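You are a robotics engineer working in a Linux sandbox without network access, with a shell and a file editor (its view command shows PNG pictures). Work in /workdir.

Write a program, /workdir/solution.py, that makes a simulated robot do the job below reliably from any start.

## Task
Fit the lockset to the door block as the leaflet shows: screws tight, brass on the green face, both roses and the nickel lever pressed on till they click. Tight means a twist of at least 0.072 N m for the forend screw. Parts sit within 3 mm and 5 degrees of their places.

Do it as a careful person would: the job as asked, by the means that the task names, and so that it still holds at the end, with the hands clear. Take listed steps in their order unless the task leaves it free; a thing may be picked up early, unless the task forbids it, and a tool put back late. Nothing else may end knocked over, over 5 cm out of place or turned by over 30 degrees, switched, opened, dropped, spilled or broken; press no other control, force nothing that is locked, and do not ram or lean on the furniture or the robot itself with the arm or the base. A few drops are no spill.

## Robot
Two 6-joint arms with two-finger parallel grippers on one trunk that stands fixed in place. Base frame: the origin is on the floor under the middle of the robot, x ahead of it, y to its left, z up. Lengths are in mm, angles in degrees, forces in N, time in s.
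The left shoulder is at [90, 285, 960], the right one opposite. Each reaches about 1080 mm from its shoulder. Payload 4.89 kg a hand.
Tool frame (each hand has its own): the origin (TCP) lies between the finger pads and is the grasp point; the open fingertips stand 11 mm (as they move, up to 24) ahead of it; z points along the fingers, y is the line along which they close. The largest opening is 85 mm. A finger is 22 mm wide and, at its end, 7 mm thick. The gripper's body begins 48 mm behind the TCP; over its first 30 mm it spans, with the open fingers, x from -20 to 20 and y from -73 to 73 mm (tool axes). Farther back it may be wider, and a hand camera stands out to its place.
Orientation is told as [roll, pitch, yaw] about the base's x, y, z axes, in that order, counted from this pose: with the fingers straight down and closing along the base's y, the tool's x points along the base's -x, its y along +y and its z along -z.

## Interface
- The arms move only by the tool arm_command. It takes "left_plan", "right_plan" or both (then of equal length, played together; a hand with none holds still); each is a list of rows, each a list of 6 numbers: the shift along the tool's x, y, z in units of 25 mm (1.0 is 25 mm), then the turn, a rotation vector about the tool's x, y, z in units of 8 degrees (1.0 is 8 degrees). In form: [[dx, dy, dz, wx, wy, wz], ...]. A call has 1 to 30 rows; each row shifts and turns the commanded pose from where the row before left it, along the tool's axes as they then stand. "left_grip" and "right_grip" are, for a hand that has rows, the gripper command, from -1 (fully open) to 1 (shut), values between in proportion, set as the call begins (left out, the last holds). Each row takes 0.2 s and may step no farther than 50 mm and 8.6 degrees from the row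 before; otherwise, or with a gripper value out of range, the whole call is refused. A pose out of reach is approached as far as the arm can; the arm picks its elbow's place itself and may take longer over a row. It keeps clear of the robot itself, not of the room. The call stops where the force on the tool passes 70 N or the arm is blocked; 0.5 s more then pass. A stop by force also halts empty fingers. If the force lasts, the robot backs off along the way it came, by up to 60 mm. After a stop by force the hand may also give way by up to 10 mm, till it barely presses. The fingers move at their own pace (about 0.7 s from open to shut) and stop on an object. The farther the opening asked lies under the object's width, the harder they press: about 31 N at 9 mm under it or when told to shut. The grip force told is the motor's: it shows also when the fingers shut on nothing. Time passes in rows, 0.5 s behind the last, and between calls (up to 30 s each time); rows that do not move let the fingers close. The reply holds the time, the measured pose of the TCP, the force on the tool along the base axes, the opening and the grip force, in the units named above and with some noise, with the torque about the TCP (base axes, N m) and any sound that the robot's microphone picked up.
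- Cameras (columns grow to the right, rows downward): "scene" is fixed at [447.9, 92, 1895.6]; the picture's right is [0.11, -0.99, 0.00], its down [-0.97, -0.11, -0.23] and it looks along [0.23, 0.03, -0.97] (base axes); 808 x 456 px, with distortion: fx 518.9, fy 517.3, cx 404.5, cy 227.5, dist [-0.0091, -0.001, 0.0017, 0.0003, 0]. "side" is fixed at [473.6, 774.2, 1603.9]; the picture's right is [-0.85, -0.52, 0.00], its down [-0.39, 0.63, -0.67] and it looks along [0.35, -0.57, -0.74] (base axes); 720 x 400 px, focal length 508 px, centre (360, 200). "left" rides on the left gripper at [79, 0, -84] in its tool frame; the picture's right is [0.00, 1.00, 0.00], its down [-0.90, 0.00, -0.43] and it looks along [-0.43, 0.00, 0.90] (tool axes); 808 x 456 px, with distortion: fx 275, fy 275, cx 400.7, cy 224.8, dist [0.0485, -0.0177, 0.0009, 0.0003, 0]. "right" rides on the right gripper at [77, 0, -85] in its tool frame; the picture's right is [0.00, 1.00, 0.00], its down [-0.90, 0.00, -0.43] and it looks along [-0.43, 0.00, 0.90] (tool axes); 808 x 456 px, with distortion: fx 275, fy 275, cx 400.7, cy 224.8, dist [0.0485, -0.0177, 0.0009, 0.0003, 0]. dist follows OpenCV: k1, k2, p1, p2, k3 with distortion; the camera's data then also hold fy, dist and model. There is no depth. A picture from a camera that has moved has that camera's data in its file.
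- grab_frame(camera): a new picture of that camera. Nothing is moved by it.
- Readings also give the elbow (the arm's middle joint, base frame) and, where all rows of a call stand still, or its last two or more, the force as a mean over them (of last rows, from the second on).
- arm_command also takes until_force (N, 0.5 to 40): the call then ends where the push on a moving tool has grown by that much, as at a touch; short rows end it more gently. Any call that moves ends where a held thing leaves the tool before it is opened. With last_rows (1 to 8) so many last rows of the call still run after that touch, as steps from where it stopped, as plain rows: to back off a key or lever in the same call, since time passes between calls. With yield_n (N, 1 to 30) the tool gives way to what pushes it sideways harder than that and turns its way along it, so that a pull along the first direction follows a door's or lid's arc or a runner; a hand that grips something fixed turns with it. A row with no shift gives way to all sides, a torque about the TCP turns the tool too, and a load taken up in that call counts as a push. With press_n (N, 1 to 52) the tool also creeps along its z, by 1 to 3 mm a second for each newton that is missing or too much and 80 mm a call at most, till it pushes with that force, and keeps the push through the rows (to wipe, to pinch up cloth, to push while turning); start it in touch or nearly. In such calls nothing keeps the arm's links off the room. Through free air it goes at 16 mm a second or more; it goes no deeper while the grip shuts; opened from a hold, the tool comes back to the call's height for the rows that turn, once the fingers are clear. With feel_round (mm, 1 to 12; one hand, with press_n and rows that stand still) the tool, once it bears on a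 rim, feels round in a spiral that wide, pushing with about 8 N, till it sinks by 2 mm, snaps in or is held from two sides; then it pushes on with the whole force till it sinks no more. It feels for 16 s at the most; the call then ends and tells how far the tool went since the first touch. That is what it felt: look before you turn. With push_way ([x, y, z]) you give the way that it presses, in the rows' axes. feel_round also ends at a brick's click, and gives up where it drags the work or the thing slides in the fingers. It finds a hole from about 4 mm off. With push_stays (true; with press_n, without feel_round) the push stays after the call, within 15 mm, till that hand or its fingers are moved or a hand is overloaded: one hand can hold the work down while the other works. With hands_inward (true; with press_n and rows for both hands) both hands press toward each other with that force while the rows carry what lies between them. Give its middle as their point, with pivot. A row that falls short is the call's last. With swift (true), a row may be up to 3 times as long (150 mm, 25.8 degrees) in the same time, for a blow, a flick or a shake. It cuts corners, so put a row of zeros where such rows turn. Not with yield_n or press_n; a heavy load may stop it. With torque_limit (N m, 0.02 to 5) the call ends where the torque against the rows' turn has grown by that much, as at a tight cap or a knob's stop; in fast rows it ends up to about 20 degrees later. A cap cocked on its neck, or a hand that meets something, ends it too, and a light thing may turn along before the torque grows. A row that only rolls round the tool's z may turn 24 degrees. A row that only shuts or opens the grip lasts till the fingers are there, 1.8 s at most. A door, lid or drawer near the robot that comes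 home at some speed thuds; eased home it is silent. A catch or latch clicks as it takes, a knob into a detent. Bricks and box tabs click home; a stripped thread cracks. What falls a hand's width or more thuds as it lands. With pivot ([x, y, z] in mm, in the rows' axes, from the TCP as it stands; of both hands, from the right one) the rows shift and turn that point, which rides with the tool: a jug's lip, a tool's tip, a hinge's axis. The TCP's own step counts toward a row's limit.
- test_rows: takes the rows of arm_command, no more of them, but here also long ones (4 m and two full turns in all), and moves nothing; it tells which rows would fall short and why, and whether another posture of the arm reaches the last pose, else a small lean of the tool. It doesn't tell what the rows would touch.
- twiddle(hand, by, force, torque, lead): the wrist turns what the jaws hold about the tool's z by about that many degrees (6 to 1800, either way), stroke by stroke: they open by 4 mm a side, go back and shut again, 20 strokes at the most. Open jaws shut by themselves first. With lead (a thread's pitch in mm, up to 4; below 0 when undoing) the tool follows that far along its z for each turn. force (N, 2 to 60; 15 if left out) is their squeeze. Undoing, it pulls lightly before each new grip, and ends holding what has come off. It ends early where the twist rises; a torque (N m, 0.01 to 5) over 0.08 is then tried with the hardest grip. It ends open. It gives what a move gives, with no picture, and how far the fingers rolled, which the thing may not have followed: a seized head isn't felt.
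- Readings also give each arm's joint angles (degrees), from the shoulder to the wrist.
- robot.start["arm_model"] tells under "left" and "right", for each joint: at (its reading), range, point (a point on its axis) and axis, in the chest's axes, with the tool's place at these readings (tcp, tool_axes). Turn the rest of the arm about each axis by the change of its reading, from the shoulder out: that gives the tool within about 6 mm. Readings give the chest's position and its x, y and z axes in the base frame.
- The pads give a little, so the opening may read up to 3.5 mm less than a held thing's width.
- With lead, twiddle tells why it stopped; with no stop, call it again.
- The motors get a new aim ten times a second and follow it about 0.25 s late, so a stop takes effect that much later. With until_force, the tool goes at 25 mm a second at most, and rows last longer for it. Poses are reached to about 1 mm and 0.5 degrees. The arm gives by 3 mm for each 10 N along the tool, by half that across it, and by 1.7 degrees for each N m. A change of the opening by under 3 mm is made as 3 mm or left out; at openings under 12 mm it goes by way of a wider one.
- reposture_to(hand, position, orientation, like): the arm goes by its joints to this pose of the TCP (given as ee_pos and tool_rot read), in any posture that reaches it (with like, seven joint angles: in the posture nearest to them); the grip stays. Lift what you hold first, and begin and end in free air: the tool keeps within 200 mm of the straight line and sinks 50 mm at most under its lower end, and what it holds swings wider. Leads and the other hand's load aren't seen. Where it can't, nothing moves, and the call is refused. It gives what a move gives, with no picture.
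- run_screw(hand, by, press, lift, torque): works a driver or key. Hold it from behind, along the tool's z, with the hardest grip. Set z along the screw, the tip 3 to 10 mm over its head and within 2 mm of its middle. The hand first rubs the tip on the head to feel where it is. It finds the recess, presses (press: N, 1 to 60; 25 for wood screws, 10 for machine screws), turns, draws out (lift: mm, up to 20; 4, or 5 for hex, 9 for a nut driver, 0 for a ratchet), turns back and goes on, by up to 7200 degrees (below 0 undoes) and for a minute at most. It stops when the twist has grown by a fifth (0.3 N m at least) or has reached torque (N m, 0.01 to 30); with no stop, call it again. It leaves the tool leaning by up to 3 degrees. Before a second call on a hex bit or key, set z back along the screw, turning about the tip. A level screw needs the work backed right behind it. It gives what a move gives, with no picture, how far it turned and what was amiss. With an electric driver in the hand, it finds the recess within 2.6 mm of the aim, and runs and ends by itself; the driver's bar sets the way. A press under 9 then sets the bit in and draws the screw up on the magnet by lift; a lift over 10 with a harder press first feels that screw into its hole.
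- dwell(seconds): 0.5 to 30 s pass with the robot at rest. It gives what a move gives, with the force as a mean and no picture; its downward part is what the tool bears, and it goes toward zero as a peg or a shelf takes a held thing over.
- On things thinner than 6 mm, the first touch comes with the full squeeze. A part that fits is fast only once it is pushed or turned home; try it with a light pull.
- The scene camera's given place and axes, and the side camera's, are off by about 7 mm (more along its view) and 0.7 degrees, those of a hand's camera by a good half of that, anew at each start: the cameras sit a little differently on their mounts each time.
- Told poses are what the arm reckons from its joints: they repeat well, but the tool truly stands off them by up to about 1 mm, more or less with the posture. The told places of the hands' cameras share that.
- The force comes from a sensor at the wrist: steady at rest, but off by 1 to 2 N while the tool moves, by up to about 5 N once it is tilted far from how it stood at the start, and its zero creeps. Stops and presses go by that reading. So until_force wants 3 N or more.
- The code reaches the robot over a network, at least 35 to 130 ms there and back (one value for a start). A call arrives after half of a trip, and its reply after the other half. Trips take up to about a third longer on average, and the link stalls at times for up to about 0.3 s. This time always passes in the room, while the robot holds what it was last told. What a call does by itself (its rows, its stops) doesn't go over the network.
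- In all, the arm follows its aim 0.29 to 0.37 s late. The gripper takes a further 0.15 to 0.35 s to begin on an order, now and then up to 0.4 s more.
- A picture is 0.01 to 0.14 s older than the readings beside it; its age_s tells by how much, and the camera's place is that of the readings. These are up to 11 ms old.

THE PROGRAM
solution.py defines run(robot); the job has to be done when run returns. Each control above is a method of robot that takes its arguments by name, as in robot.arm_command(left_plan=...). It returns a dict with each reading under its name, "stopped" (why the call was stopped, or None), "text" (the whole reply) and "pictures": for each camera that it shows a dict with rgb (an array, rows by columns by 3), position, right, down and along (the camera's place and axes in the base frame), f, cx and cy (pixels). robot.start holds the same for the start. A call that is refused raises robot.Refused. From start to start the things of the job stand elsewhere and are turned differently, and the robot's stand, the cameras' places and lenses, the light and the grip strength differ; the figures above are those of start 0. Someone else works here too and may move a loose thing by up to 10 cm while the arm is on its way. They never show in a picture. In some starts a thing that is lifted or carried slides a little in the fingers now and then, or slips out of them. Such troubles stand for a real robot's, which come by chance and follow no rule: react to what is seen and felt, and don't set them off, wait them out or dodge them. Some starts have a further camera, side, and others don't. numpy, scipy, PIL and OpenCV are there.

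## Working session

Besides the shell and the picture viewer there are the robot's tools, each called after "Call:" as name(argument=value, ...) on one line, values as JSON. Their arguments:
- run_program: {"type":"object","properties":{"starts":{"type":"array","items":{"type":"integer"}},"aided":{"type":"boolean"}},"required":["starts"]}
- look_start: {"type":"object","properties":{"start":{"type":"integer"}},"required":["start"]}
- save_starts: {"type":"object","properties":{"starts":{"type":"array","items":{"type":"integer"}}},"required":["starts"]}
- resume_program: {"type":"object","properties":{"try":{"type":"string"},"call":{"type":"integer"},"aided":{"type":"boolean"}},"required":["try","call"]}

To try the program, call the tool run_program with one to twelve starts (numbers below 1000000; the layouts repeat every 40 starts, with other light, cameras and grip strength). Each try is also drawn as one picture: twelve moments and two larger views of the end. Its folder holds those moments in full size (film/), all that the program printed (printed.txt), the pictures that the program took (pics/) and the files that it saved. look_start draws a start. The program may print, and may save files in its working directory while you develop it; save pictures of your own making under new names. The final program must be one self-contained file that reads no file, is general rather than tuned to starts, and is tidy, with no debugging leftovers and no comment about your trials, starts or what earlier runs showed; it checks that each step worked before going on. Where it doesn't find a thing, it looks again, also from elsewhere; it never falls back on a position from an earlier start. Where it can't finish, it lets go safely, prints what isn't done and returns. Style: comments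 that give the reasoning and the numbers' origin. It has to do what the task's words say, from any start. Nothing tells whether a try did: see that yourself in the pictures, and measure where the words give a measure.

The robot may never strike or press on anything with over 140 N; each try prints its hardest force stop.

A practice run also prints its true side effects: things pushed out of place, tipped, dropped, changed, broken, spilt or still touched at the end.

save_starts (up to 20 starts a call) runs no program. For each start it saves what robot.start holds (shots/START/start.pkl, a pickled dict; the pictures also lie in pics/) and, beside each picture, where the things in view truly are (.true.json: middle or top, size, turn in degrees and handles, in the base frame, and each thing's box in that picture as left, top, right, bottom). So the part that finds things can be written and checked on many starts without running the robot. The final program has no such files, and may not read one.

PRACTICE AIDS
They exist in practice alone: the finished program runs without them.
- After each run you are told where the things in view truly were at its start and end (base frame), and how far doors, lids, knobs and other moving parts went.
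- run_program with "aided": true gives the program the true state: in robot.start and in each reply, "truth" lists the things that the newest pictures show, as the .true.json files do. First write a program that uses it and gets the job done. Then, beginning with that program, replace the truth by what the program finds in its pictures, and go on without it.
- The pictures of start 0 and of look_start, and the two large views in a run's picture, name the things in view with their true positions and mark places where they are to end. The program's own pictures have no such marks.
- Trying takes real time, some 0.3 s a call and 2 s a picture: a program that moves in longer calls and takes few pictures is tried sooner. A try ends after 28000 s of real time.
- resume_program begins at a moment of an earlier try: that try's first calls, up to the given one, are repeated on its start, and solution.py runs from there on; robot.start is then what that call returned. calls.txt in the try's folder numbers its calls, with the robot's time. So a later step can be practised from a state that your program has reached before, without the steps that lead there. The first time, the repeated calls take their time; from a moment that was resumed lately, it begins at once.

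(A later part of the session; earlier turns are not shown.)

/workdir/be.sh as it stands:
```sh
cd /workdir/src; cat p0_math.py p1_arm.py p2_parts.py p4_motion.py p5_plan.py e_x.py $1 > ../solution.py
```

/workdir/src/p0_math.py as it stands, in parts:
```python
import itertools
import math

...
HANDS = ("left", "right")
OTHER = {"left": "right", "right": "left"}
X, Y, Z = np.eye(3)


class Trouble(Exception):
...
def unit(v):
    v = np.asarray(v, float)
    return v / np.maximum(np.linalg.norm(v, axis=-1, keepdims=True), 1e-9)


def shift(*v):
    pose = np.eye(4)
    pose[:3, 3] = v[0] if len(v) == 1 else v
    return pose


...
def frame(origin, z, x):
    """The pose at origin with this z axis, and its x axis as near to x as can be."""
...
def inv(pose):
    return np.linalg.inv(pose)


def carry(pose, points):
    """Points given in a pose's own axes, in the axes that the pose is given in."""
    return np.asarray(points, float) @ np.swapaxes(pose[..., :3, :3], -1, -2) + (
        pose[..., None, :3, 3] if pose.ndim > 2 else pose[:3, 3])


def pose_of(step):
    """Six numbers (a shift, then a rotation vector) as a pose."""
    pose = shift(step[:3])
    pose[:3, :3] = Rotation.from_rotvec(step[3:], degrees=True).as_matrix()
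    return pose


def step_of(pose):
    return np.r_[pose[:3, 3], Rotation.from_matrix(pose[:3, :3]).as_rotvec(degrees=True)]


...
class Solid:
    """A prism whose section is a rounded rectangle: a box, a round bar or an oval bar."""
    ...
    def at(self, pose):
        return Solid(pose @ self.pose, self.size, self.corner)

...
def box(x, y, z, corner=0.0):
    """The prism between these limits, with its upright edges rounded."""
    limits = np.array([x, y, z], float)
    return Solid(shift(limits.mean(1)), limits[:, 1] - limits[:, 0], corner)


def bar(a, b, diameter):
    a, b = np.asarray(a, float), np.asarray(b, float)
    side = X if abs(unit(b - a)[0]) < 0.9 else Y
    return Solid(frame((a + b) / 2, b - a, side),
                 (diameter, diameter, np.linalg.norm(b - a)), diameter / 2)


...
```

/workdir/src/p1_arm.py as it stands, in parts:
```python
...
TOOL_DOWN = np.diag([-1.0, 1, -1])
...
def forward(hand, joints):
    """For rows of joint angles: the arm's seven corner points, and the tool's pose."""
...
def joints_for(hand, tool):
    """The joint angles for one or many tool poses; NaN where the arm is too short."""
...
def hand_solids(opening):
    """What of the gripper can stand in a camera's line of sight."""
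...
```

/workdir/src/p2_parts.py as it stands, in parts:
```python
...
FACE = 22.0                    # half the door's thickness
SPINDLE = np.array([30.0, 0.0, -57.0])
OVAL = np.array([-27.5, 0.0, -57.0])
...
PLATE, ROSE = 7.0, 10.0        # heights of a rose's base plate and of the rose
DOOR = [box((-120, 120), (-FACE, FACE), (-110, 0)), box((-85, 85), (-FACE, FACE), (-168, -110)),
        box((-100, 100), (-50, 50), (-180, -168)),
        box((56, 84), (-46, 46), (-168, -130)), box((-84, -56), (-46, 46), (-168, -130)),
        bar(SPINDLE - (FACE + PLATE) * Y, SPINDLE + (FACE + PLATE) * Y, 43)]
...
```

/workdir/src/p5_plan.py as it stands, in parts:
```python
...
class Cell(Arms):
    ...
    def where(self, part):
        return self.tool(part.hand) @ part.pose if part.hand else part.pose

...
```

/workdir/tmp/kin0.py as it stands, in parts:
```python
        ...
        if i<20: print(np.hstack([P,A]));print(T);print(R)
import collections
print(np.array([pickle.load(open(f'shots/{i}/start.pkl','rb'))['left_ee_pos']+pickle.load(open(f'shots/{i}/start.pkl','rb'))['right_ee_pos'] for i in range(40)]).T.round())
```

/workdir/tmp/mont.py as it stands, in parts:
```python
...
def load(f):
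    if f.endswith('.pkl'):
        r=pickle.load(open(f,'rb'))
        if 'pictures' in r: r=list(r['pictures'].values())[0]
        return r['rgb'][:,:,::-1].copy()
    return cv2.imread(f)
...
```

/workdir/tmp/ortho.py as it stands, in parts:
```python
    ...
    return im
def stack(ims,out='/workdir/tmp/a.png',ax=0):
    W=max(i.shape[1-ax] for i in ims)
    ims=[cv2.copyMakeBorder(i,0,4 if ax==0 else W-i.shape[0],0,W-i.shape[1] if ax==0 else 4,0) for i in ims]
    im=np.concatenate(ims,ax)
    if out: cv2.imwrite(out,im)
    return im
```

View /workdir/start0/pics/000_scene.png

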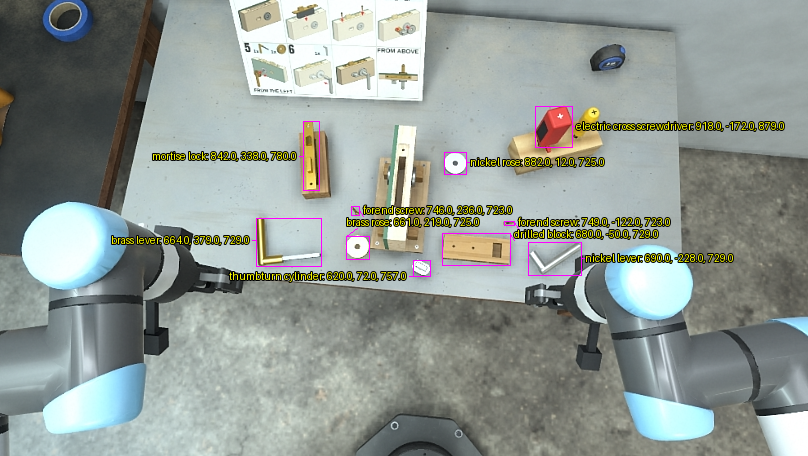

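```bash
cd /workdir && ls shots/0 shots/0/pics; cat shots/0/pics/*scene.true.json; python -c "
import pickle
s=pickle.load(open('shots/0/start.pkl','rb'))
print(s.keys()); print(s['text'][:1500])
for k,v in s['pictures'].items(): print(k,{a:(b if a!='rgb' else b.shape) for a,b in v.items()})
"
```

```text
shots/0:
pics
start.pkl

shots/0/pics:
000_left.json
000_left.png
000_left.true.json
000_right.json
000_right.png
000_right.true.json
000_scene.json
000_scene.png
000_scene.true.json
000_side.json
000_side.png
000_side.true.json
{"time_s": 0.0, "things": [{"name": "mortise lock", "centre": [842.0, 338.0, 780.0], "size": [22.0, 160.0, 97.0], "yaw": -79.0, "tilt": 0, "foot_top_z": [732.0, 829.0], "box": [303, 121, 319, 190]}, {"name": "brass lever", "centre": [664.0, 379.0, 729.0], "size": [110.0, 19.0, 142.0], "yaw": 12.0, "tilt": 90, "foot_top_z": [720.0, 739.0], "box": [256, 218, 321, 266]}, {"name": "thumbturn cylinder", "centre": [620.0, 72.0, 757.0], "size": [25.0, 38.0, 74.0], "yaw": 157.0, "tilt": 0, "foot_top_z": [720.0, 794.0], "box": [413, 260, 430, 276]}, {"name": "forend screw", "centre": [749.0, -122.0, 723.0], "size": [9.0, 9.0, 24.0], "yaw": -146.0, "tilt": 83, "foot_top_z": [716.0, 730.0], "box": [504, 221, 514, 225]}, {"name": "forend screw", "centre": [746.0, 236.0, 723.0], "size": [9.0, 9.0, 24.0], "yaw": 109.0, "tilt": 83, "foot_top_z": [716.0, 730.0], "box": [351, 206, 359, 215]}, {"name": "brass rose", "centre": [661.0, 219.0, 725.0], "size": [52.0, 52.0, 10.0], "yaw": -175.0, "tilt": 0, "foot_top_z": [720.0, 730.0], "box": [346, 236, 369, 259]}, {"name": "nickel rose", "centre": [882.0, 12.0, 725.0], "size": [52.0, 52.0, 10.0], "yaw": 80.0, "tilt": 0, "foot_top_z": [720.0, 730.0], "box": [444, 152, 466, 174]}, {"name": "nickel lever", "centre": [690.0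, -228.0, 729.0], "size": [110.0, 19.0, 56.0], "yaw": -52.0, "tilt": 90, "foot_top_z": [720.0, 739.0], "box": [528, 242, 581, 275]}, {"name": "drilled block", "centre": [680.0, -50.0, 729.0], "size": [150.0, 56.0, 18.0], "yaw": -90.0, "tilt": 0, "foot_top_z": [720.0, 738.0], "box": [442, 233, 510, 265]}, {"name": "electric cross screwdriver", "centre": [918.0, -172.0, 879.0], "size": [42.0, 42.0, 134.0], "yaw": -69.0, "tilt": 0, "foot_top_z": [812.0, 946.0], "box": [535, 106, 572, 147]}]}dict_keys(['stopped', 'text', 'time', 'left_ee_pos', 'left_tool_rot', 'left_contact_force', 'left_ft_torque', 'left_opening', 'left_grip_force', 'left_joint angles', 'left_elbow', 'right_ee_pos', 'right_tool_rot', 'right_contact_force', 'right_ft_torque', 'right_opening', 'right_grip_force', 'right_joint angles', 'right_elbow', 'chest position', 'chest axes', 'pictures', 'arm_model'])
time: 0.0
left_ee_pos: [509.9, 382.9, 1170.2]
left_tool_rot: [0.0, 0.0, 0.0]
left_contact_force: [0.0, 0.0, 0.0]
left_ft_torque: [0.0, 0.0, 0.0]
left_opening: 85.3
left_grip_force: 0.0
left_joint angles: [-12.6, -8.0, 0.0, 93.4, 85.4, 90.0, -12.6]
left_elbow: [4.0, 400.0, 1381.1]
right_ee_pos: [539.0, -152.7, 1082.9]
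right_tool_rot: [0.0, -0.1, 0.0]
right_contact_force: [0.0, 0.0, 0.0]
right_ft_torque: [0.0, 0.0, 0.0]
right_opening: 85.3
right_grip_force: 0.1
right_joint angles: [15.0, 5.9, 0.0, 92.6, 98.6, 90.0, 15.0]
right_elbow: [100.0, -402.1, 1383.0]
chest position: [0.0, -0.0, 960.0]
chest axes: [[1.0, 0.0, 0.0], [0.0, 1.0, 0.0], [0.0, 0.0, 1.0]]
scene {'position': array([ 447.9,   92. , 1895.6]), 'right': array([ 0.1082, -0.9941,  0.    ]), 'down': array([-0.967 , -0.1053, -0.2319]), 'along': array([ 0.2306,  0.0251, -0.9727]), 'f': 518.9, 'cx': 404.5, 'cy': 227.5, 'fy': 517.3, 'dist': array([-0.0091, -0.001 ,  0.0017,  0.0003,  0.    ]), 'model': 'radial', 'age_s': 0.032, 'rgb': (456, 808, 3)}
right {'position': array([ 462.2, -153.3, 1168.3]), 'right': array([-1.1e-03,  1.0e+00,  7.0e-04]), 'down': array([9.012e-01, 7.000e-04, 4.333e-01]), 'along': array([ 0.4333,  0.0011, -0.9012]), 'f': 275.0, 'cx': 400.7, 'cy': 224.8, 'fy': 275.0, 'dist': array([ 0.0485, -0.0177,  0.0009,  0.0003,  0.    ]), 'model': 'radial', 'age_s': 0.019, 'rgb': (456, 808, 3)}
left {'position': array([ 431.8,  383.2, 1254. ]), 'right': array([-1.1e-03,  1.0e+00, -2.0e-04]), 'down': array([0.9024, 0.001 , 0.4309]), 'along': array([ 4.309e-01,  2.000e-04, -9.024e-01]), 'f': 275.0, 'cx': 400.7, 'cy': 224.8, 'fy': 275.0, 'dist': array([ 0.0485, -0.0177,  0.0009,  0.0003,  0.    ]), 'model': 'radial', 'age_s': 0.041, 'rgb': (456, 808, 3)}
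side {'position': array([ 473.6,  774.2, 1603.9]), 'right': array([-0.8517, -0.524 ,  0.    ]), 'down': array([-0.3881,  0.6309, -0.6719]), 'along': array([ 0.352 , -0.5723, -0.7407]), 'f': 507.9, 'cx': 360.0, 'cy': 200.0, 'age_s': 0.016, 'rgb': (400, 720, 3)}
```

```bash
cd /workdir && python - <<'E'
import cv2,numpy as np
for s,rng in enumerate((range(0,20),range(20,40))):
    ims=[]
    for k in rng:
        im=cv2.imread(f'shots/{k}/pics/000_scene.png'); im=cv2.resize(im,(480,270),interpolation=cv2.INTER_AREA)
        cv2.putText(im,str(k),(4,20),0,0.7,(255,0,255),2); ims.append(im)
    cv2.imwrite(f'tmp/s{s}.png',np.vstack([np.hstack(ims[i:i+4]) for i in range(0,20,4)]))
E
```

```text
(no output)
```

View /workdir/tmp/s0.png

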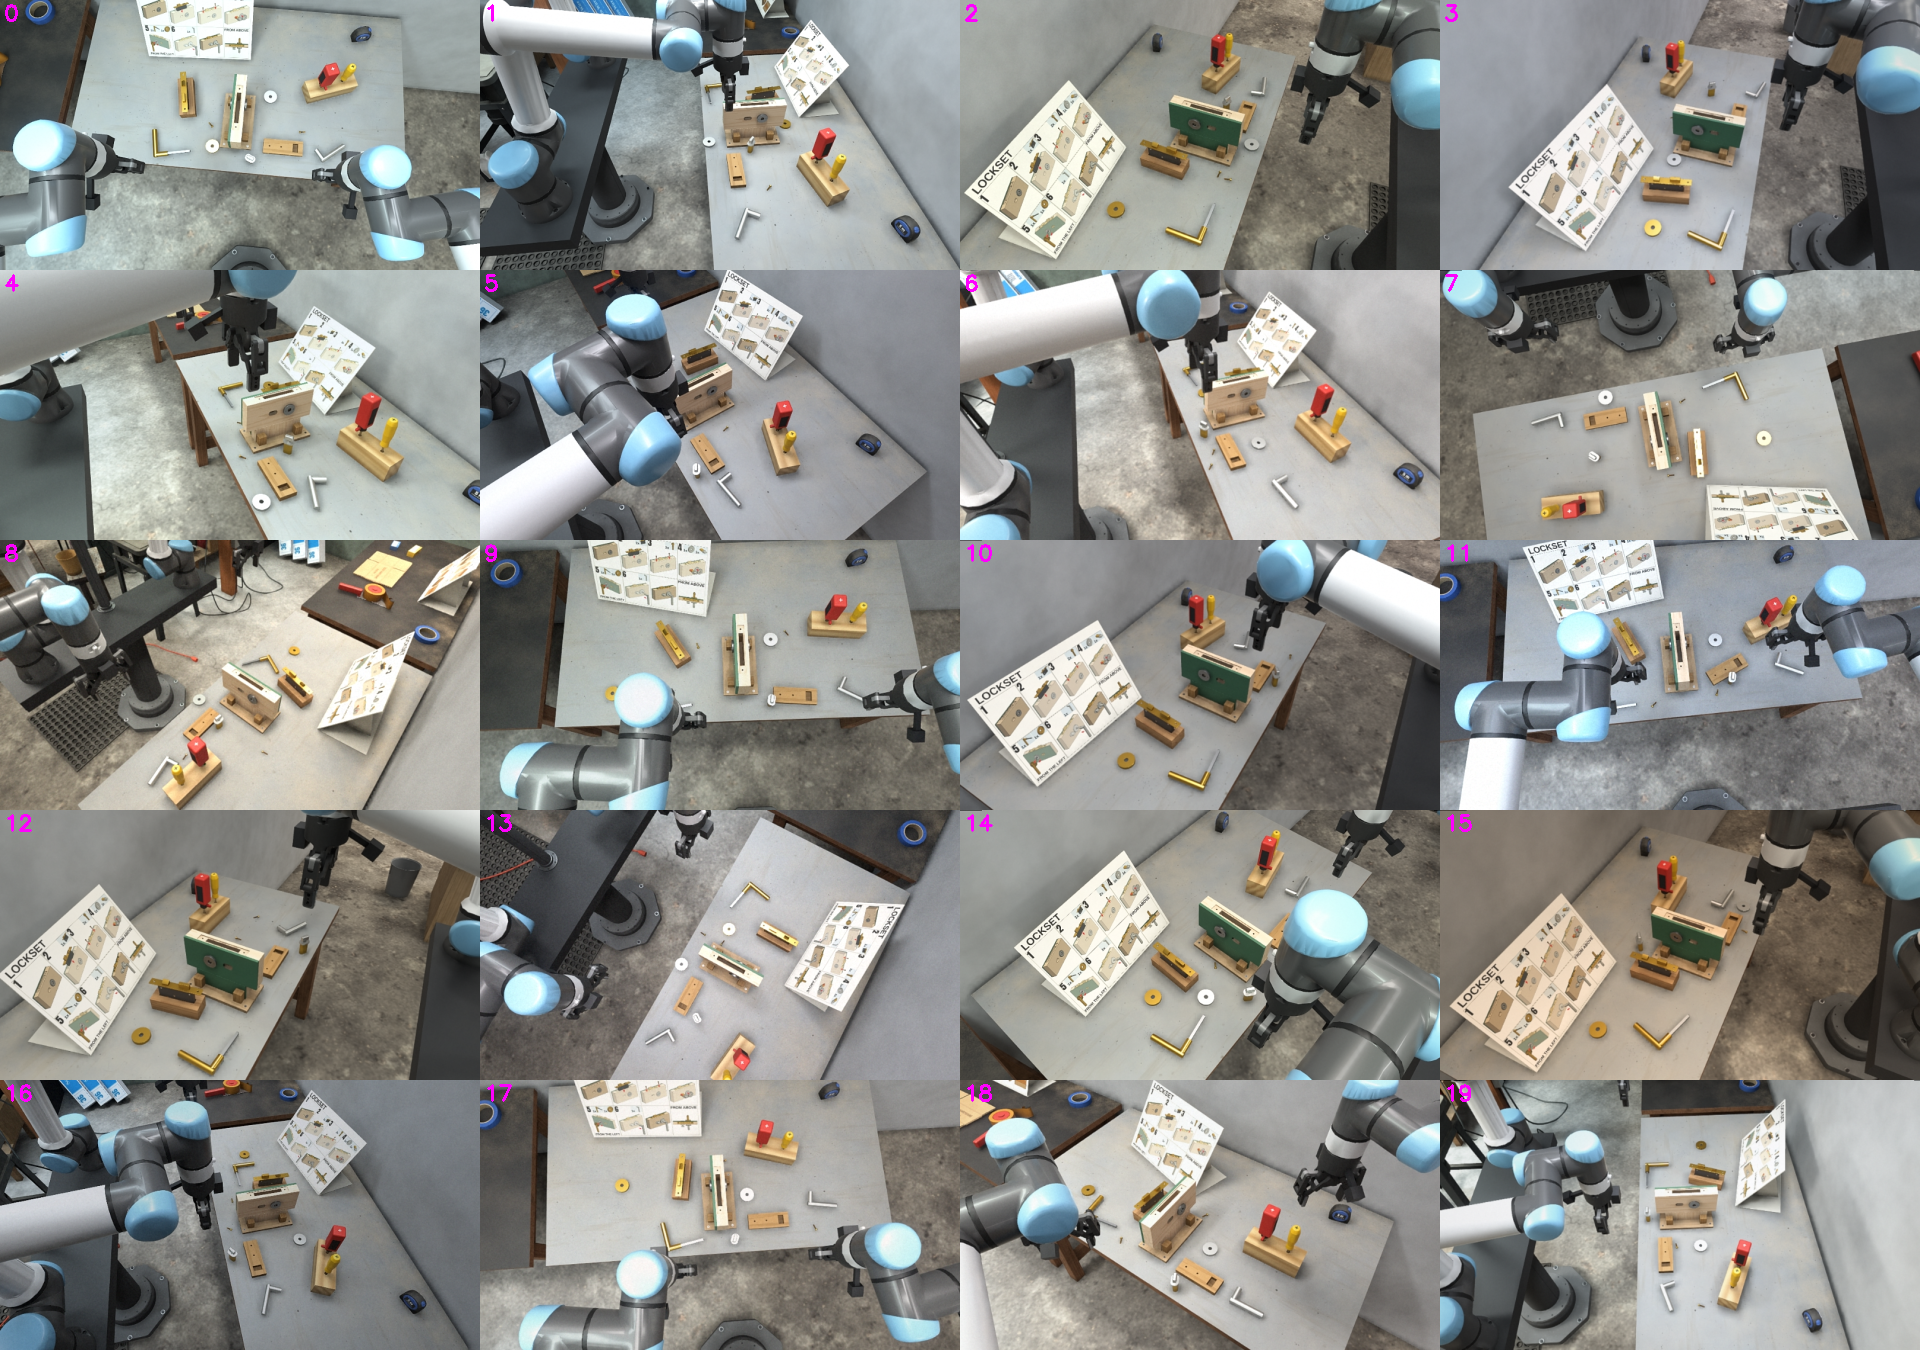

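View /workdir/tmp/s1.png

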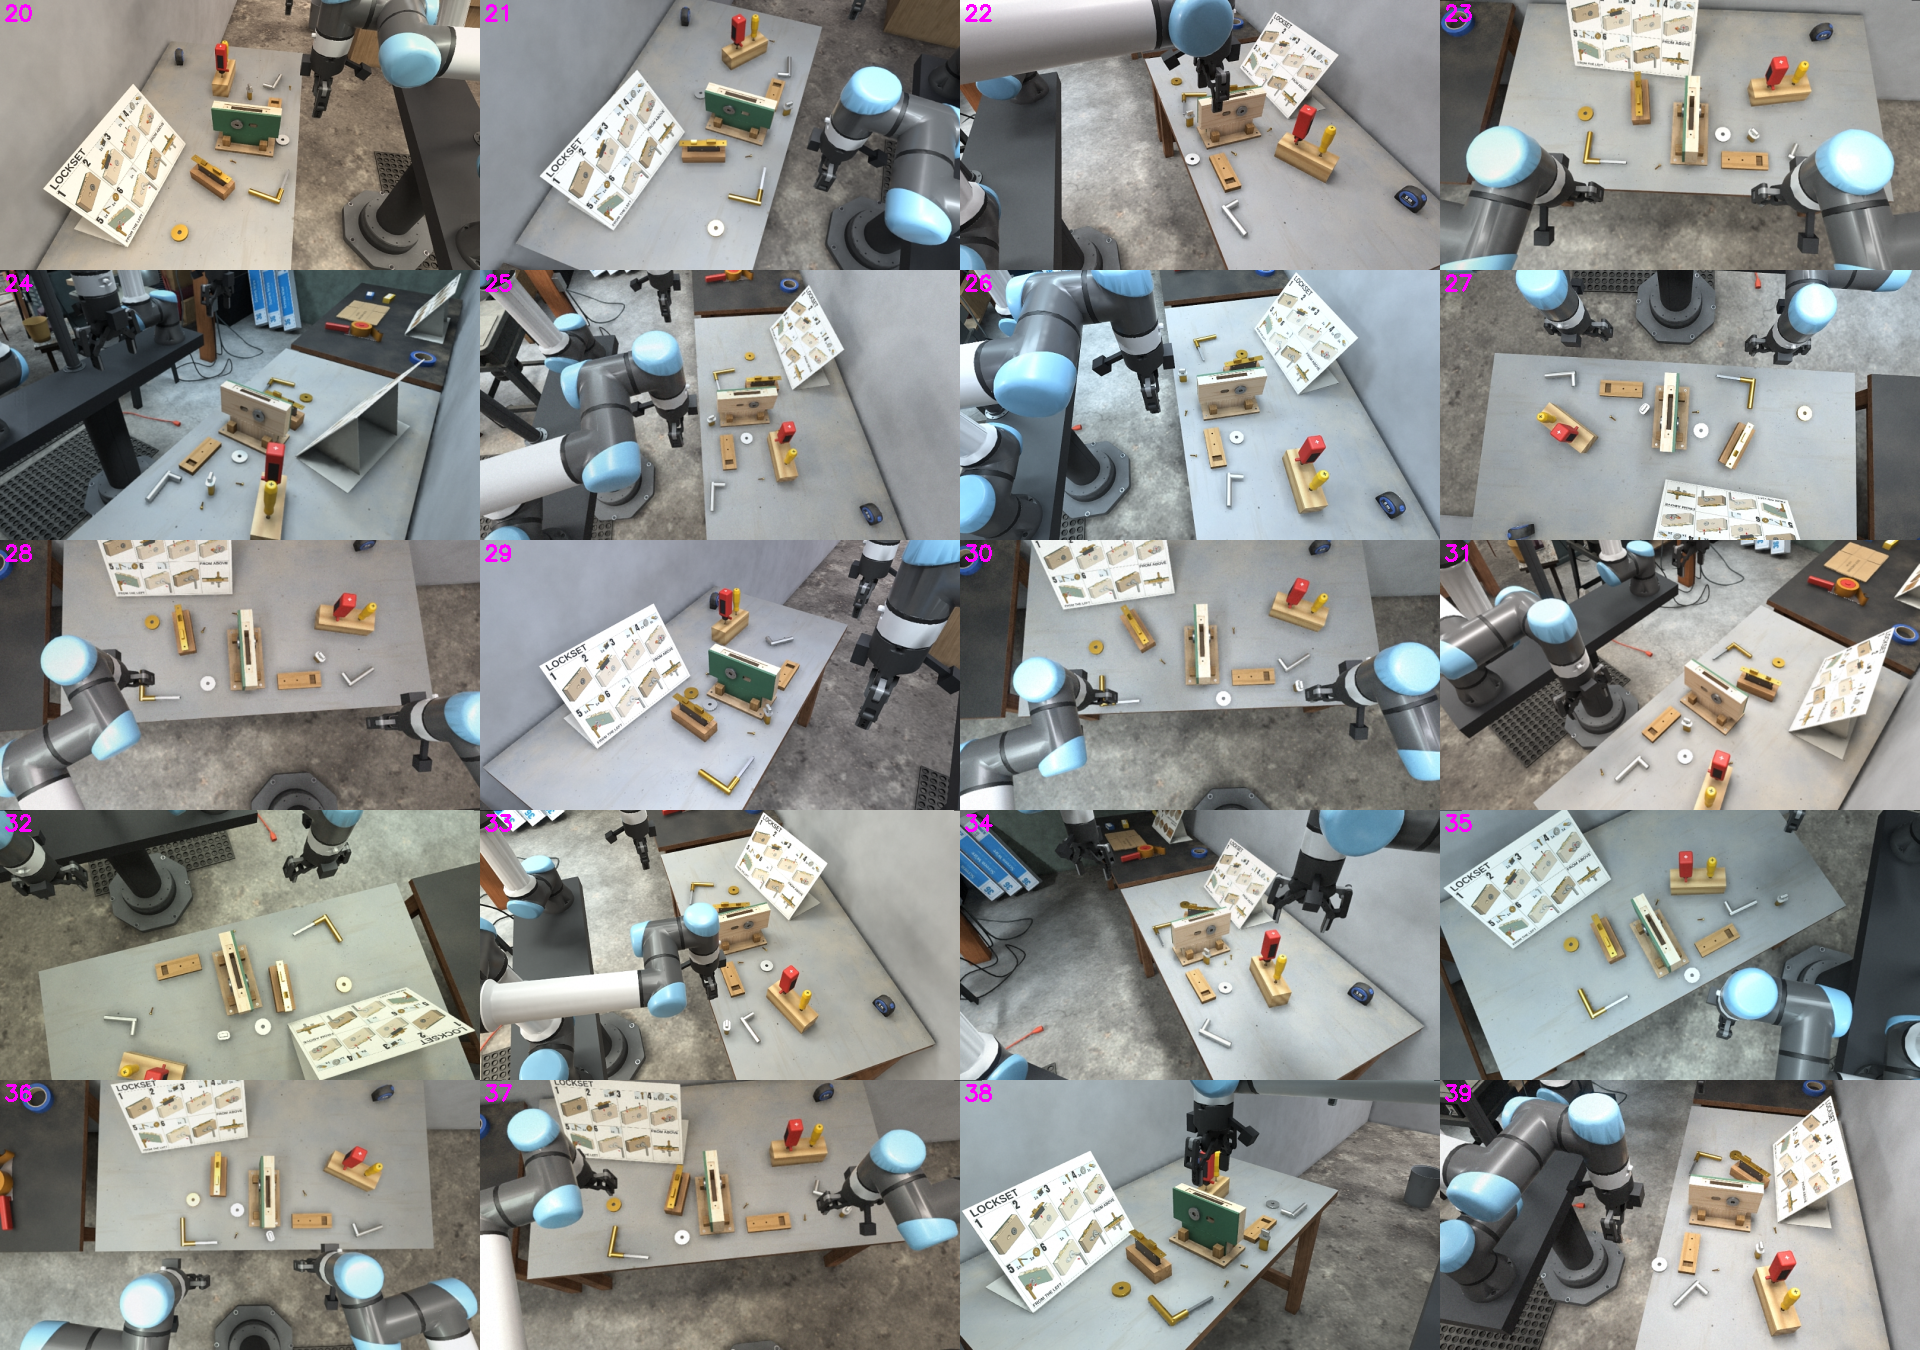

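```bash
cd /workdir
cat > src/p3_vision.py <<'E'

# ---------------------------------------------------------------------------
# Seeing.  Polished metal takes any colour from its surroundings, so things are
# known by their outlines: first roughly, in pictures redrawn as seen from
# straight above, then exactly, by laying the solids' edges on the picture's.
# ---------------------------------------------------------------------------

FAINT = 1.2   # an edge this steep (Lab units a pixel; about three times the grain) counts half


class Picture:
    """A hand camera's picture, freed of distortion, and what of the robot stands in it."""

    def __init__(self, hand, shot, robot_solids):
        self.hand, self.robot_solids = hand, robot_solids
        self.told = self.pose = frame(shot["position"], shot["along"], shot["right"])
        self.lens = np.array([[shot["f"], 0, shot["cx"]], [0, shot.get("fy", shot["f"]), shot["cy"]], [0, 0, 1]])
        self.size = np.array(shot["rgb"].shape[1::-1])
        maps = cv2.initUndistortRectifyMap(self.lens, np.array(shot.get("dist", [0.0] * 5)), None, self.lens,
                                           tuple(self.size), cv2.CV_32FC1)
        rgb = cv2.remap(shot["rgb"], *maps, cv2.INTER_CUBIC, borderMode=cv2.BORDER_REPLICATE)
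        self.lab = cv2.GaussianBlur(cv2.cvtColor(np.float32(rgb / 255), cv2.COLOR_RGB2Lab), (0, 0), 0.6)

    def project(self, points):
        """Pixels of points in the base frame, and whether they fall well inside the picture."""
        local = carry(inv(self.pose), points)
        pixels = (local @ self.lens.T)[:, :2] / np.maximum(local[:, 2:], 1.0)
        return pixels, (local[:, 2] > 20) & (pixels > 12).all(1) & (pixels < self.size - 12).all(1)

    def sample(self, pixels):
        """The Lab colours at a table of pixels."""
        return cv2.remap(self.lab, np.float32(pixels), None, cv2.INTER_LINEAR, borderMode=cv2.BORDER_REPLICATE)

    def uncovered(self, solids):
        """A mask of the pixels that show neither the robot nor these solids."""
        mask = np.zeros(self.size[::-1], np.float32)
        mask[8:-8, 12:-12] = 1
        for solid in self.robot_solids + solids:
            local = carry(inv(self.pose), outline(solid, self.pose[:3, 3], 8.0, ends=True)[0])
            local = local[local[:, 2] > 15]
            if len(local) > 2:
                hull = cv2.convexHull(np.int32((local @ self.lens.T)[:, :2] / local[:, 2:]))
                cv2.fillConvexPoly(mask, hull, 0)
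        return cv2.erode(mask, np.ones((5, 5)))


@functools.cache
def section(width, length, corner, spacing, ends):
    """Points round a rounded rectangle, and the outline's direction there."""
    def shares(stretch):
        count = max(round(stretch / spacing), 2 * (stretch > 0))
        return np.linspace(0, 1, count + 1) if ends else (np.arange(count) + 0.5) / max(count, 1)

    centres = CORNERS * (np.array([width, length]) / 2 - corner)
    points, angles = [], []
    for k in range(4):
        here, there = centres[k], centres[(k + 1) % 4]
        bend, side = shares(corner * math.pi / 2), shares(np.linalg.norm(there - here))
        points += [np.tile(here, (len(bend), 1)), here + side[:, None] * (there - here)]
        angles += [k + bend, np.full(len(side), k + 1)]
    angles = np.concatenate(angles) * math.pi / 2
    out = np.c_[np.cos(angles), np.sin(angles)]
    return np.concatenate(points) + corner * out, np.c_[-out[:, 1], out[:, 0]]


def outline(solid, eye, spacing, ends=False):
    """Points on a solid's edges, and where its sides turn away from the eye; and the lines' directions."""
    width, length, height = solid.size
    ring, ways = section(width, length, solid.corner, spacing, ends)
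    levels = {-height / 2, height / 2}
    points = [np.c_[ring, np.full(len(ring), z)] for z in levels]
    ways = [np.c_[ways, np.zeros(len(ring))]] * len(levels)
    count, eye = round(height / spacing), carry(inv(solid.pose), eye)[:2]
    for signs in CORNERS if count else []:
        centre = signs * (solid.size[:2] / 2 - solid.corner)
        places, distance = [centre], np.linalg.norm(eye - centre)
        if solid.corner:
            angles = (math.atan2(*(eye - centre)[::-1])
                      + np.array([-1, 1]) * math.acos(solid.corner / max(distance, solid.corner)))
            places = [centre + solid.corner * out for out in np.c_[np.cos(angles), np.sin(angles)]
                      if (out * signs > 0).all()]
        for place in places:
            points.append(np.c_[np.tile(place, (count, 1)), ((np.arange(count) + 0.5) / count - 0.5) * height])
            ways.append(np.tile(Z, (count, 1)))
    return carry(solid.pose, np.concatenate(points)), np.concatenate(ways) @ solid.pose[:3, :3].T


def hidden(points, eye, solids):
    """Which points the solids hide from the eye.  Each solid is taken as a prism of 16 sides."""
    angles = np.arange(16) * math.pi / 8
    normals = np.r_[np.c_[np.cos(angles), np.sin(angles), np.zeros(16)], [Z, -Z]]
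    out = np.zeros(len(points), bool)
    rays = unit(points - eye)
    for solid in solids:
        to, radius = solid.pose[:3, 3] - eye, np.linalg.norm(solid.size) / 2
        near = np.flatnonzero(~out & (rays @ to > math.sqrt(max(to @ to - radius ** 2, 0)) - 1e6 * (to @ to < radius ** 2)))
        if len(near):
            limits = np.abs(normals) @ (solid.size / 2 - solid.corner * (X + Y)) - 0.12
            limits[:16] += 0.98 * solid.corner
            back = inv(solid.pose)
            a, b = carry(back, points[near]) @ normals.T - limits, carry(back, eye) @ normals.T - limits
            crossing = a / np.where(a == b, 1e-9, a - b)
            enter = np.where(a > 0, np.where(b > 0, 2, crossing), 0).max(1)
            out[near] = enter < np.where(b > 0, crossing, 1).min(1, where=a <= 0, initial=1)
    return out


class Edges:
    """The edges that pictures show across the lines of a thing at a supposed pose."""

    def __init__(self, thing, pose, pictures, others, axes, spread, most):
        """A step of the pose is counted in these axes, in units of spread.

        Edges are sought as far off as such steps reach, but most pixels at the most.
        """
        solids = [s.at(pose) for s in thing.solids]
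        lines = [s.at(pose) for s in thing.lines]
        offsets = np.arange(-most - 1, most + 2.0)
        slopes, steepness = [], []
        for picture in pictures:
            eye = picture.pose[:3, 3]
            spacing = 2 ** (round(2 * math.log2(np.linalg.norm(pose[:3, 3] - eye) / 70)) / 2)  # some 4 pixels
            points, ways = (np.concatenate(x) for x in zip(*[outline(s, eye, spacing) for s in lines]))
            keep = picture.project(points)[1]
            keep[keep] = ~hidden(points[keep], eye, solids + others + picture.robot_solids)
            points, ways = points[keep], ways[keep]
            if not len(points):
                continue
            pixels = picture.project(points)[0]
            along = unit(picture.project(points + 0.1 * ways)[0] - pixels)
            across = np.c_[-along[:, 1], along[:, 0]]
            colours = np.mean([picture.sample((pixels + k * along)[:, None] + offsets[:, None] * across[:, None])
                               for k in (-1.2, 0, 1.2)], 0)
            steepness.append(np.linalg.norm(np.gradient(colours, axis=1), axis=2))
            local = carry(inv(picture.pose), points)
            pull = np.c_[across, -(across * local[:, :2]).sum(1) / local[:, 2]] * picture.lens[0, 0] / local[:, 2:]
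            pull = pull @ picture.pose[:3, :3].T @ axes[:3, :3]
            slopes.append(np.c_[pull, np.cross(carry(inv(axes), points), pull) * math.pi / 180] * spread)
        self.slopes = np.concatenate(slopes or [np.zeros((0, 6))])   # pixels across the line for each step
        steepness = np.concatenate(steepness or [np.zeros((0, len(offsets)))])
        before, peak, after = steepness[:, :-2], steepness[:, 1:-1], steepness[:, 2:]
        self.strength = np.where((peak > before) & (peak >= after), peak ** 2 / (peak ** 2 + FAINT ** 2), 0)
        self.at = offsets[1:-1] + np.clip((before - after) / 2 / np.minimum(before + after - 2 * peak, -1e-6), -1, 1)

    def nearness(self, step, blur):
        off = self.at - (self.slopes @ step)[:, None]
        return self.strength * np.exp(-0.5 * (off / blur) ** 2), off

    def best_step(self, so_far, scale):
        """The step that lays the most lines on edges: drawn by lot, ever nearer round the best ones."""
        rng, most = np.random.default_rng(0), self.at.shape[1] // 2
        some = rng.permutation(len(self.at))[:500]
        steps = np.r_[np.zeros((1, 6)), rng.normal(0, scale, (1500, 6))]
        reach = np.median(np.linalg.norm(self.slopes, axis=1)) * scale
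        for share in (0.3, 0.15, 0.07, 0.03):
            blur = max(reach * share * 0.7, 0.8)
            table = np.zeros((len(some), 2 * most + 3), np.float32)
            for k in range(-math.ceil(2 * blur), math.ceil(2 * blur) + 1):
                np.maximum(table, cv2.warpAffine(np.float32(self.strength[some]), np.float32([[1, 0, k + 1], [0, 1, 0]]),
                                                 table.shape[::-1]) * math.exp(-0.5 * (k / blur) ** 2), out=table)
            columns = np.clip(np.rint(steps @ self.slopes[some].T).astype(int) + most + 1, 0, 2 * most + 2)
            worth = (table[np.arange(len(some)), columns].mean(1) * min(len(self.at), 150) / 2
                     - 0.5 * ((so_far + steps) ** 2).sum(1))
            best = steps[np.argsort(-worth)[:20]]
            steps = np.r_[best, np.repeat(best, 30, 0) + rng.normal(0, scale * share, (600, 6))]
        return best[0]

    def settle(self, so_far, step):
        """Least squares from a good step on.  Returns the step, and how firmly the edges hold it."""
        for blur in (1.5, 1.2, 1.0, 0.8, 0.8, 0.8):
            weights, off = self.nearness(step, blur)
            weights /= weights.sum(1, keepdims=True) + 0.25
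            firmness = self.slopes.T * weights.sum(1) @ self.slopes
            step = step + np.linalg.solve(firmness + np.eye(6), self.slopes.T @ (weights * off).sum(1) - so_far - step)
        return step, firmness


Fit = collections.namedtuple("Fit", "pose share count doubt")


def fit(thing, pose, pictures, spread, others=(), axes=None):
    """Lay a thing's lines on the pictures' edges.

    spread tells how far it may be from pose: along and about the given axes, or else its own.
    The result tells the share of its lines' points that lie on an edge, their count, and
    the covariance that is left.
    """
    axes = pose if axes is None else axes
    spread, total, start = np.array(spread, float), np.zeros(6), inv(axes) @ pose
    for scale, most in ((1.0, 30), (0.3, 10), (0, 5)):
        edges = Edges(thing, pose, pictures, list(others), axes @ shift(total[:3] * spread[:3]), spread, most)
        if len(edges.at) < 8:
            return Fit(pose, 0.0, 0, np.diag(spread ** 2))
        step, firmness = edges.settle(total, edges.best_step(total, scale) if scale else np.zeros(6))
        total += step
        pose = axes @ pose_of(total * spread) @ start
    return Fit(pose, edges.nearness(step, 1.0)[0].max(1).mean(), len(edges.at),
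               np.linalg.inv(firmness + np.eye(6)) * np.outer(spread, spread))
E
python - <<'E'
import re
s=open('/workdir/src/p0_math.py').read()
s=s.replace("import itertools\n","import collections\nimport functools\nimport itertools\n")
s=s.replace("X, Y, Z = np.eye(3)\n","X, Y, Z = np.eye(3)\nCORNERS = np.array([[1, 1], [-1, 1], [-1, -1], [1, -1]])\n")
open('/workdir/src/p0_math.py','w').write(s)
s=open('/workdir/src/p1_arm.py').read()
s+='''

def arm_solids(hand, joints, tool, opening):
    """What of an arm can stand in a camera's line of sight."""
    points = forward(hand, joints)[0][0]
    links = [bar(points[a], points[b], diameter) for a, b, diameter in (
        (0, 1, 115), (1, 2, 125), (2, 3, 90), (3, 4, 95), (4, 5, 95))]
    return links + [s.at(tool) for s in hand_solids(opening)]
'''
open('/workdir/src/p1_arm.py','w').write(s)
E
cat > tmp/v.py <<'E'
import glob,pickle,time,sys,json
for f in ('p0_math','p1_arm','p2_parts','p3_vision'):
    exec(compile(open(f'/workdir/src/{f}.py').read(),f'/workdir/src/{f}.py','exec'))
np.set_printoptions(precision=2,suppress=True,linewidth=200)
def tool_of(r,h):
    pose = shift(r[h + "_ee_pos"]); pose[:3, :3] = Rotation.from_euler("xyz", r[h + "_tool_rot"], degrees=True).as_matrix() @ TOOL_DOWN; return pose
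def from_reply(f):
    r=pickle.load(open(f,'rb')) if isinstance(f,str) else f
    h,shot=list(r['pictures'].items())[0]
    sol=[]
    for k in HANDS: sol+=arm_solids(k,np.delete(np.array(r[k+'_joint angles'],float),2),tool_of(r,k),r[k+'_opening'])
    p=Picture(h,shot,sol); p.tool=tool_of(r,h); p.reply=r; return p
def survey(k):
    out,truth=pickle.load(open(glob.glob(f'/workdir/runs/02[78]_start{k}/survey.pkl')[0],'rb'))
    ps=[]
    for h,shot,T,oj in out:
        sol=arm_solids(h,joints_for(h,T),T,85)+arm_solids(OTHER[h],oj,forward(OTHER[h],oj)[1][0],85)
        ps.append(Picture(h,shot,sol))
    return ps,truth
def bgr(p): return np.uint8(np.clip(cv2.cvtColor(p.lab,cv2.COLOR_Lab2BGR)*255,0,255))
def draw(p,things,others=(),scale=3,size=None,margin=15,tag=''):
    """things: [(thing,pose,colour)]"""
    eye=p.pose[:3,3]; allp=[]
    for t,pose,c in things:
        sp=np.linalg.norm(pose[:3,3]-eye)/70
        pts=np.concatenate([outline(s.at(pose),eye,round(sp,1))[0] for s in t.lines])
        k=p.project(pts)[1]; k[k]=~hidden(pts[k],eye,[s.at(pose) for s in t.solids]+list(others)+p.robot_solids)
        allp.append((p.project(pts[k])[0],c))
    a=np.concatenate([x for x,c in allp])
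    if len(a)==0: a=np.array([[0,0],p.size])
    lo=np.maximum(a.min(0)-margin,0).astype(int); hi=np.minimum(a.max(0)+margin,p.size).astype(int)
    if size: scale=min(size[0]/(hi-lo)[0],size[1]/(hi-lo)[1])
    im=cv2.warpAffine(bgr(p),np.float32([[scale,0,-lo[0]*scale],[0,scale,-lo[1]*scale]]),size or tuple(((hi-lo)*scale).astype(int)),flags=cv2.INTER_CUBIC)
    for x,c in allp:
        for u in (x-lo)*scale: cv2.circle(im,tuple(np.int32(u*8)),8,c,-1,cv2.LINE_AA,3)
    cv2.putText(im,tag,(3,14),0,0.5,(255,0,255),1)
    return im
def grid(ims,cols,out='/workdir/tmp/a.png'):
    H=max(i.shape[0] for i in ims);W=max(i.shape[1] for i in ims)
    ims=[cv2.copyMakeBorder(i,0,H-i.shape[0],0,W-i.shape[1],0) for i in ims]
    while len(ims)%cols: ims.append(ims[0]*0)
    cv2.imwrite(out,np.vstack([np.hstack(ims[i:i+cols]) for i in range(0,len(ims),cols)]))
RED,GREEN,BLUE=(0,0,255),(0,255,0),(255,0,0)
E
cat > tmp/t3.py <<'E'
from v import *
class Thing:
    def __init__(s,solids,marks=()): s.solids=solids; s.lines=solids+list(marks)
def face(c,side,size,corner,h=0): return Solid(frame(c+side*(FACE+h)*Y,Y,X),(*size,0),corner)
marks=[box((-80.5,80.5),(-11.5,11.5),(0,0)),box((-54.5,54.5),(-7,7),(0,0)).at(shift(0,0,0)),box((-120,120),(14,22),(0,0))]
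marks=[box((-80.5,80.5),(-11.5,11.5),(0,0)),box((-120,120),(14,14),(0,0))]
for s in (-1,1): marks+=[face(OVAL,s,(31,19),9.5),face(SPINDLE,s,(14,14),7,PLATE)]
door=Thing(DOOR,marks)
CAL=pickle.load(open('cal0.pkl','rb')); print(CAL)
ims=[]
for n in ['dl0','dl2','dl4','dl6','dr1','dr4']:
    p=from_reply(f'../runs/008_start0/{n}.pkl'); c=CAL[p.hand]; p.pose=p.told@pose_of(np.r_[c[3:],c[:3]])
    D=shift(770.7,130.6,900)
    t=time.time(); f=fit(door,D,[p],(4,4,4,.5,.5,1.5)); print(n,step_of(f.pose),round(f.share,2),f.count,np.sqrt(np.diag(f.doubt)),round(time.time()-t,2))
    ims.append(draw(p,[(door,D,RED)],size=(620,480),tag=n))
grid(ims,3)
E
cd tmp && python t3.py
```

```text
{'left': array([-0.14, -0.08, -0.77, -2.07,  6.91,  7.72]), 'right': array([-0.42,  0.16,  0.6 , -1.44, -1.98, -0.43])}Traceback (most recent call last):
  File "/workdir/tmp/t3.py", line 12, in <module>
    p=from_reply(f'../runs/008_start0/{n}.pkl'); c=CAL[p.hand]; p.pose=p.told@pose_of(np.r_[c[3:],c[:3]])
  File "/workdir/tmp/v.py", line 11, in from_reply
    for k in HANDS: sol+=arm_solids(k,np.delete(np.array(r[k+'_joint angles'],float),2),tool_of(r,k),r[k+'_opening'])
                                                         ~^^^^^^^^^^^^^^^^^^^
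KeyError: 'left_joint angles'
```

View /workdir/tmp/a.png

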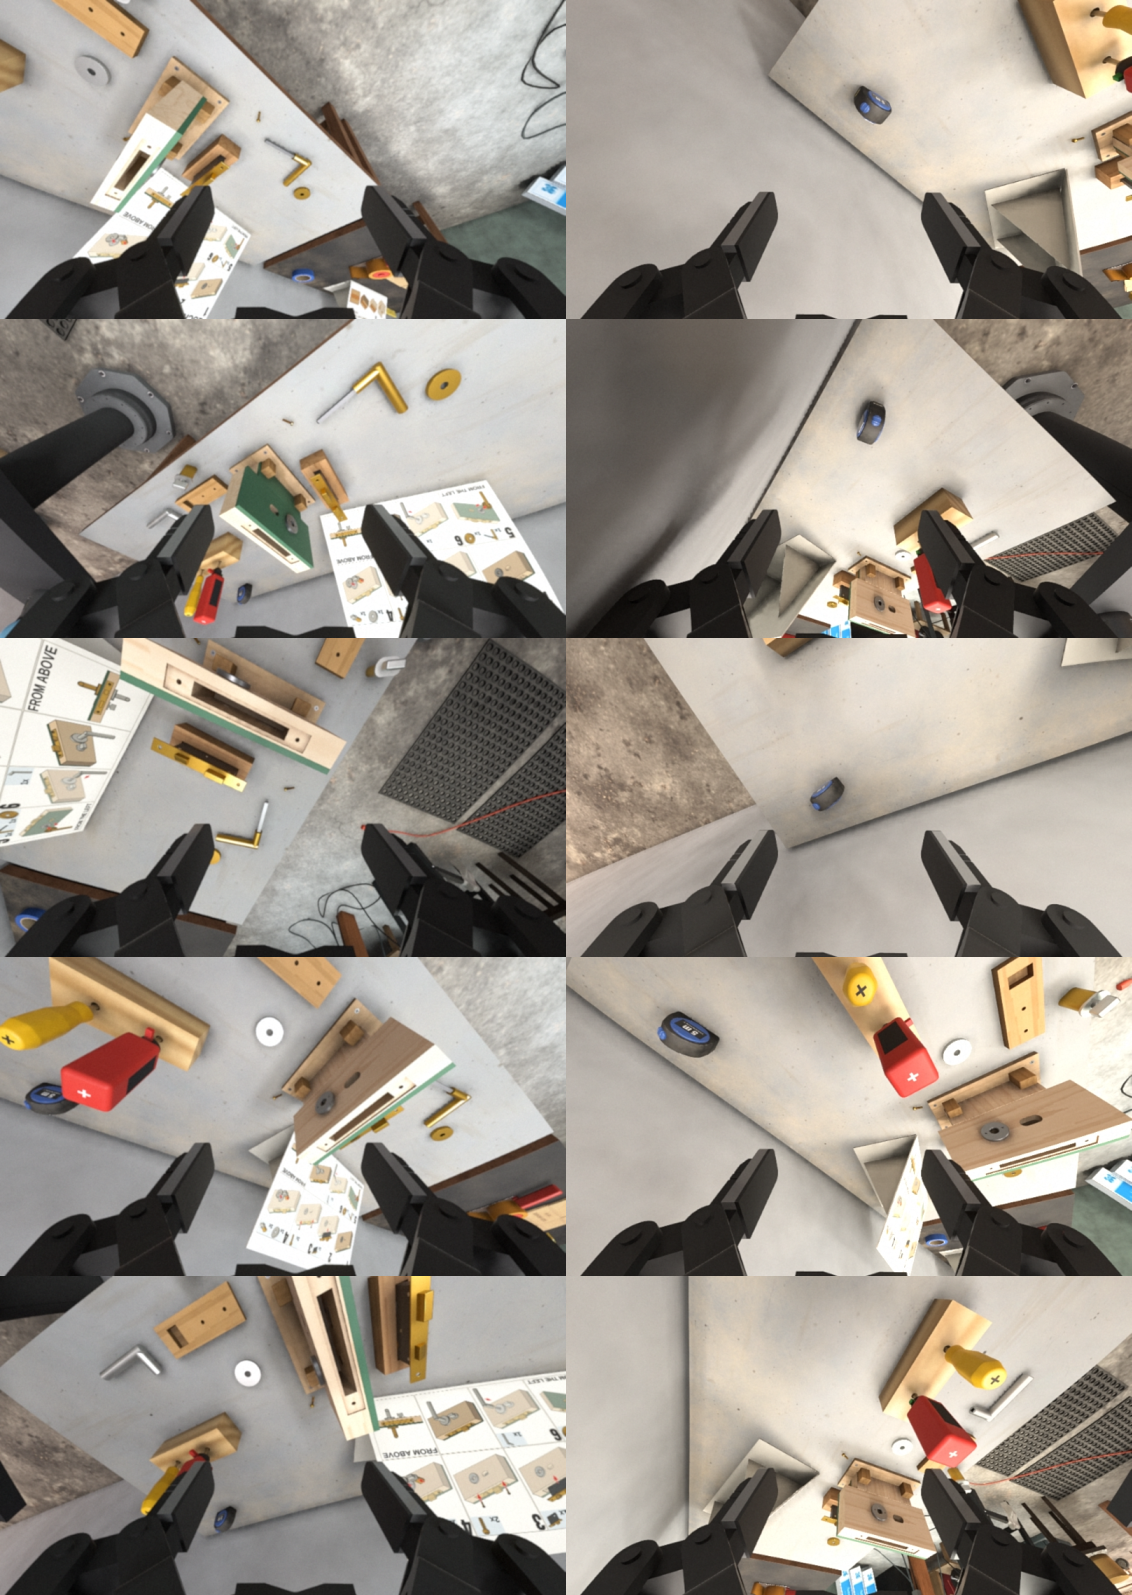

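```bash
cd /workdir/tmp && python - <<'E'
import pickle
for f in ['../runs/008_start0/dl0.pkl']+__import__('glob').glob('../runs/019_start0/*.pkl')[:1]:
    r=pickle.load(open(f,'rb')); print(r.keys()); print(r.get('text','')[:600])
E
ls ../runs/008_start0/*.pkl ../runs/0{09,10,11,12,13,16,17,19,20,21}_start0/*.pkl | sed 's/..\/runs\///; s/_start0//; s/.pkl//' | tr '\n' ' '
```

```text
dict_keys(['stopped', 'text', 'taken', 'pictures'])
taken
dict_keys(['stopped', 'text', 'taken', 'truth', 'pictures'])
taken
008/bl0 008/bl1 008/bl2 008/bl3 008/bl4 008/bl5 008/cy0 008/cy1 008/cy2 008/cy3 008/dl0 008/dl1 008/dl2 008/dl3 008/dl4 008/dl5 008/dl6 008/dl7 008/dl8 008/dr0 008/dr1 008/dr2 008/dr3 008/dr4 008/dr5 008/dr6 008/ll0 008/ll1 008/ll2 008/ll3 008/nl0 008/nl1 008/nl2 008/nl3 008/nl4 008/nl5 008/nl6 009/above 009/gA 009/gB 009/gC 009/gD 009/lockin 009/s_grip 009/s_pre 009/s_up 010/in 010/in_r 010/pre 010/pre_r 011/in 011/in_r 011/pre 011/pre_r 012/in 012/in_r 012/rel2_r 012/rel_r 012/top 013/down 013/tw0 013/tw1 013/tw2 013/tw3 016/c_at 016/c_press 016/c_touch 016/c_up 016/nr_at 016/nr_done 016/nr_press 016/nr_touch 016/nr_up 017/p 017/p2 019/brass_lever_got0 019/brass_lever_got1 019/brass_lever_offer0 019/brass_lever_offer1 019/brass_lever_see0 019/brass_lever_see1 019/brass_lever_up 019/brass_rose_at 019/brass_rose_done 019/brass_rose_touch 019/brass_rose_up 019/thumbturn_cylinder_at 019/thumbturn_cylinder_done 019/thumbturn_cylinder_touch 019/thumbturn_cylinder_up 020/at 020/in2 020/rolled 021/bl_done 021/nickel_lever_at 021/nickel_lever_got0 021/nickel_lever_offer0 021/nickel_lever_see0 021/nickel_lever_touch 021/nickel_lever_up 021/s11 021/s2 021/s5 021/s8 
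```

```bash
cd /workdir/tmp && python - <<'E'
s=open('v.py').read()
a=s.index('def from_reply'); b=s.index('def survey')
s=s[:a]+'''S0=pickle.load(open('/workdir/shots/0/start.pkl','rb'))
MOUNT0={h:inv(tool_of(S0,h))@frame(S0['pictures'][h]['position'],S0['pictures'][h]['along'],S0['pictures'][h]['right']) for h in HANDS}
CAL0={h:pose_of(np.r_[c[3:],c[:3]]) for h,c in pickle.load(open('/workdir/tmp/cal0.pkl','rb')).items()}
def old(n,opening=85):
    a,b=n.split('/'); r=pickle.load(open(f'/workdir/runs/{a}_start0/{b}.pkl','rb'))
    h,shot=list(r['pictures'].items())[0]
    p=Picture(h,shot,[]); p.tool=p.told@inv(MOUNT0[h]); p.robot_solids=[s.at(p.tool) for s in hand_solids(opening)]; p.pose=p.told@CAL0[h]; p.truth=r.get('truth'); return p
'''+s[b:]
open('v.py','w').write(s)
s=open('t3.py').read()
s=s.replace("p=from_reply(f'../runs/008_start0/{n}.pkl'); c=CAL[p.hand]; p.pose=p.told@pose_of(np.r_[c[3:],c[:3]])","p=old('008/'+n)").replace("CAL=pickle.load(open('cal0.pkl','rb')); print(CAL)\n","")
open('t3.py','w').write(s)
E
python t3.py
```

```text
dl0 [770.5  130.85 899.68   0.1   -0.49  -0.02] 0.78 769 [0.16 0.04 0.19 0.06 0.1  0.03] 0.06
dl2 [770.85 131.05 899.85  -0.05  -0.01  -0.01] 0.76 1004 [0.19 0.04 0.18 0.04 0.11 0.03] 0.06
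dl4 [770.8  130.54 899.83  -0.18  -0.1    0.02] 0.65 1210 [0.07 0.17 0.1  0.06 0.04 0.07] 0.06
dl6 [770.62 130.97 899.9    0.04   0.04   0.02] 0.83 736 [0.19 0.04 0.17 0.05 0.12 0.03] 0.05
dr1 [770.09 130.04 900.79   0.27  -0.06   0.2 ] 0.68 1155 [0.11 0.11 0.18 0.05 0.07 0.04] 0.06
dr4 [770.33 130.67 900.86   0.15  -0.11   0.24] 0.65 1216 [0.07 0.18 0.09 0.07 0.04 0.07] 0.06
```

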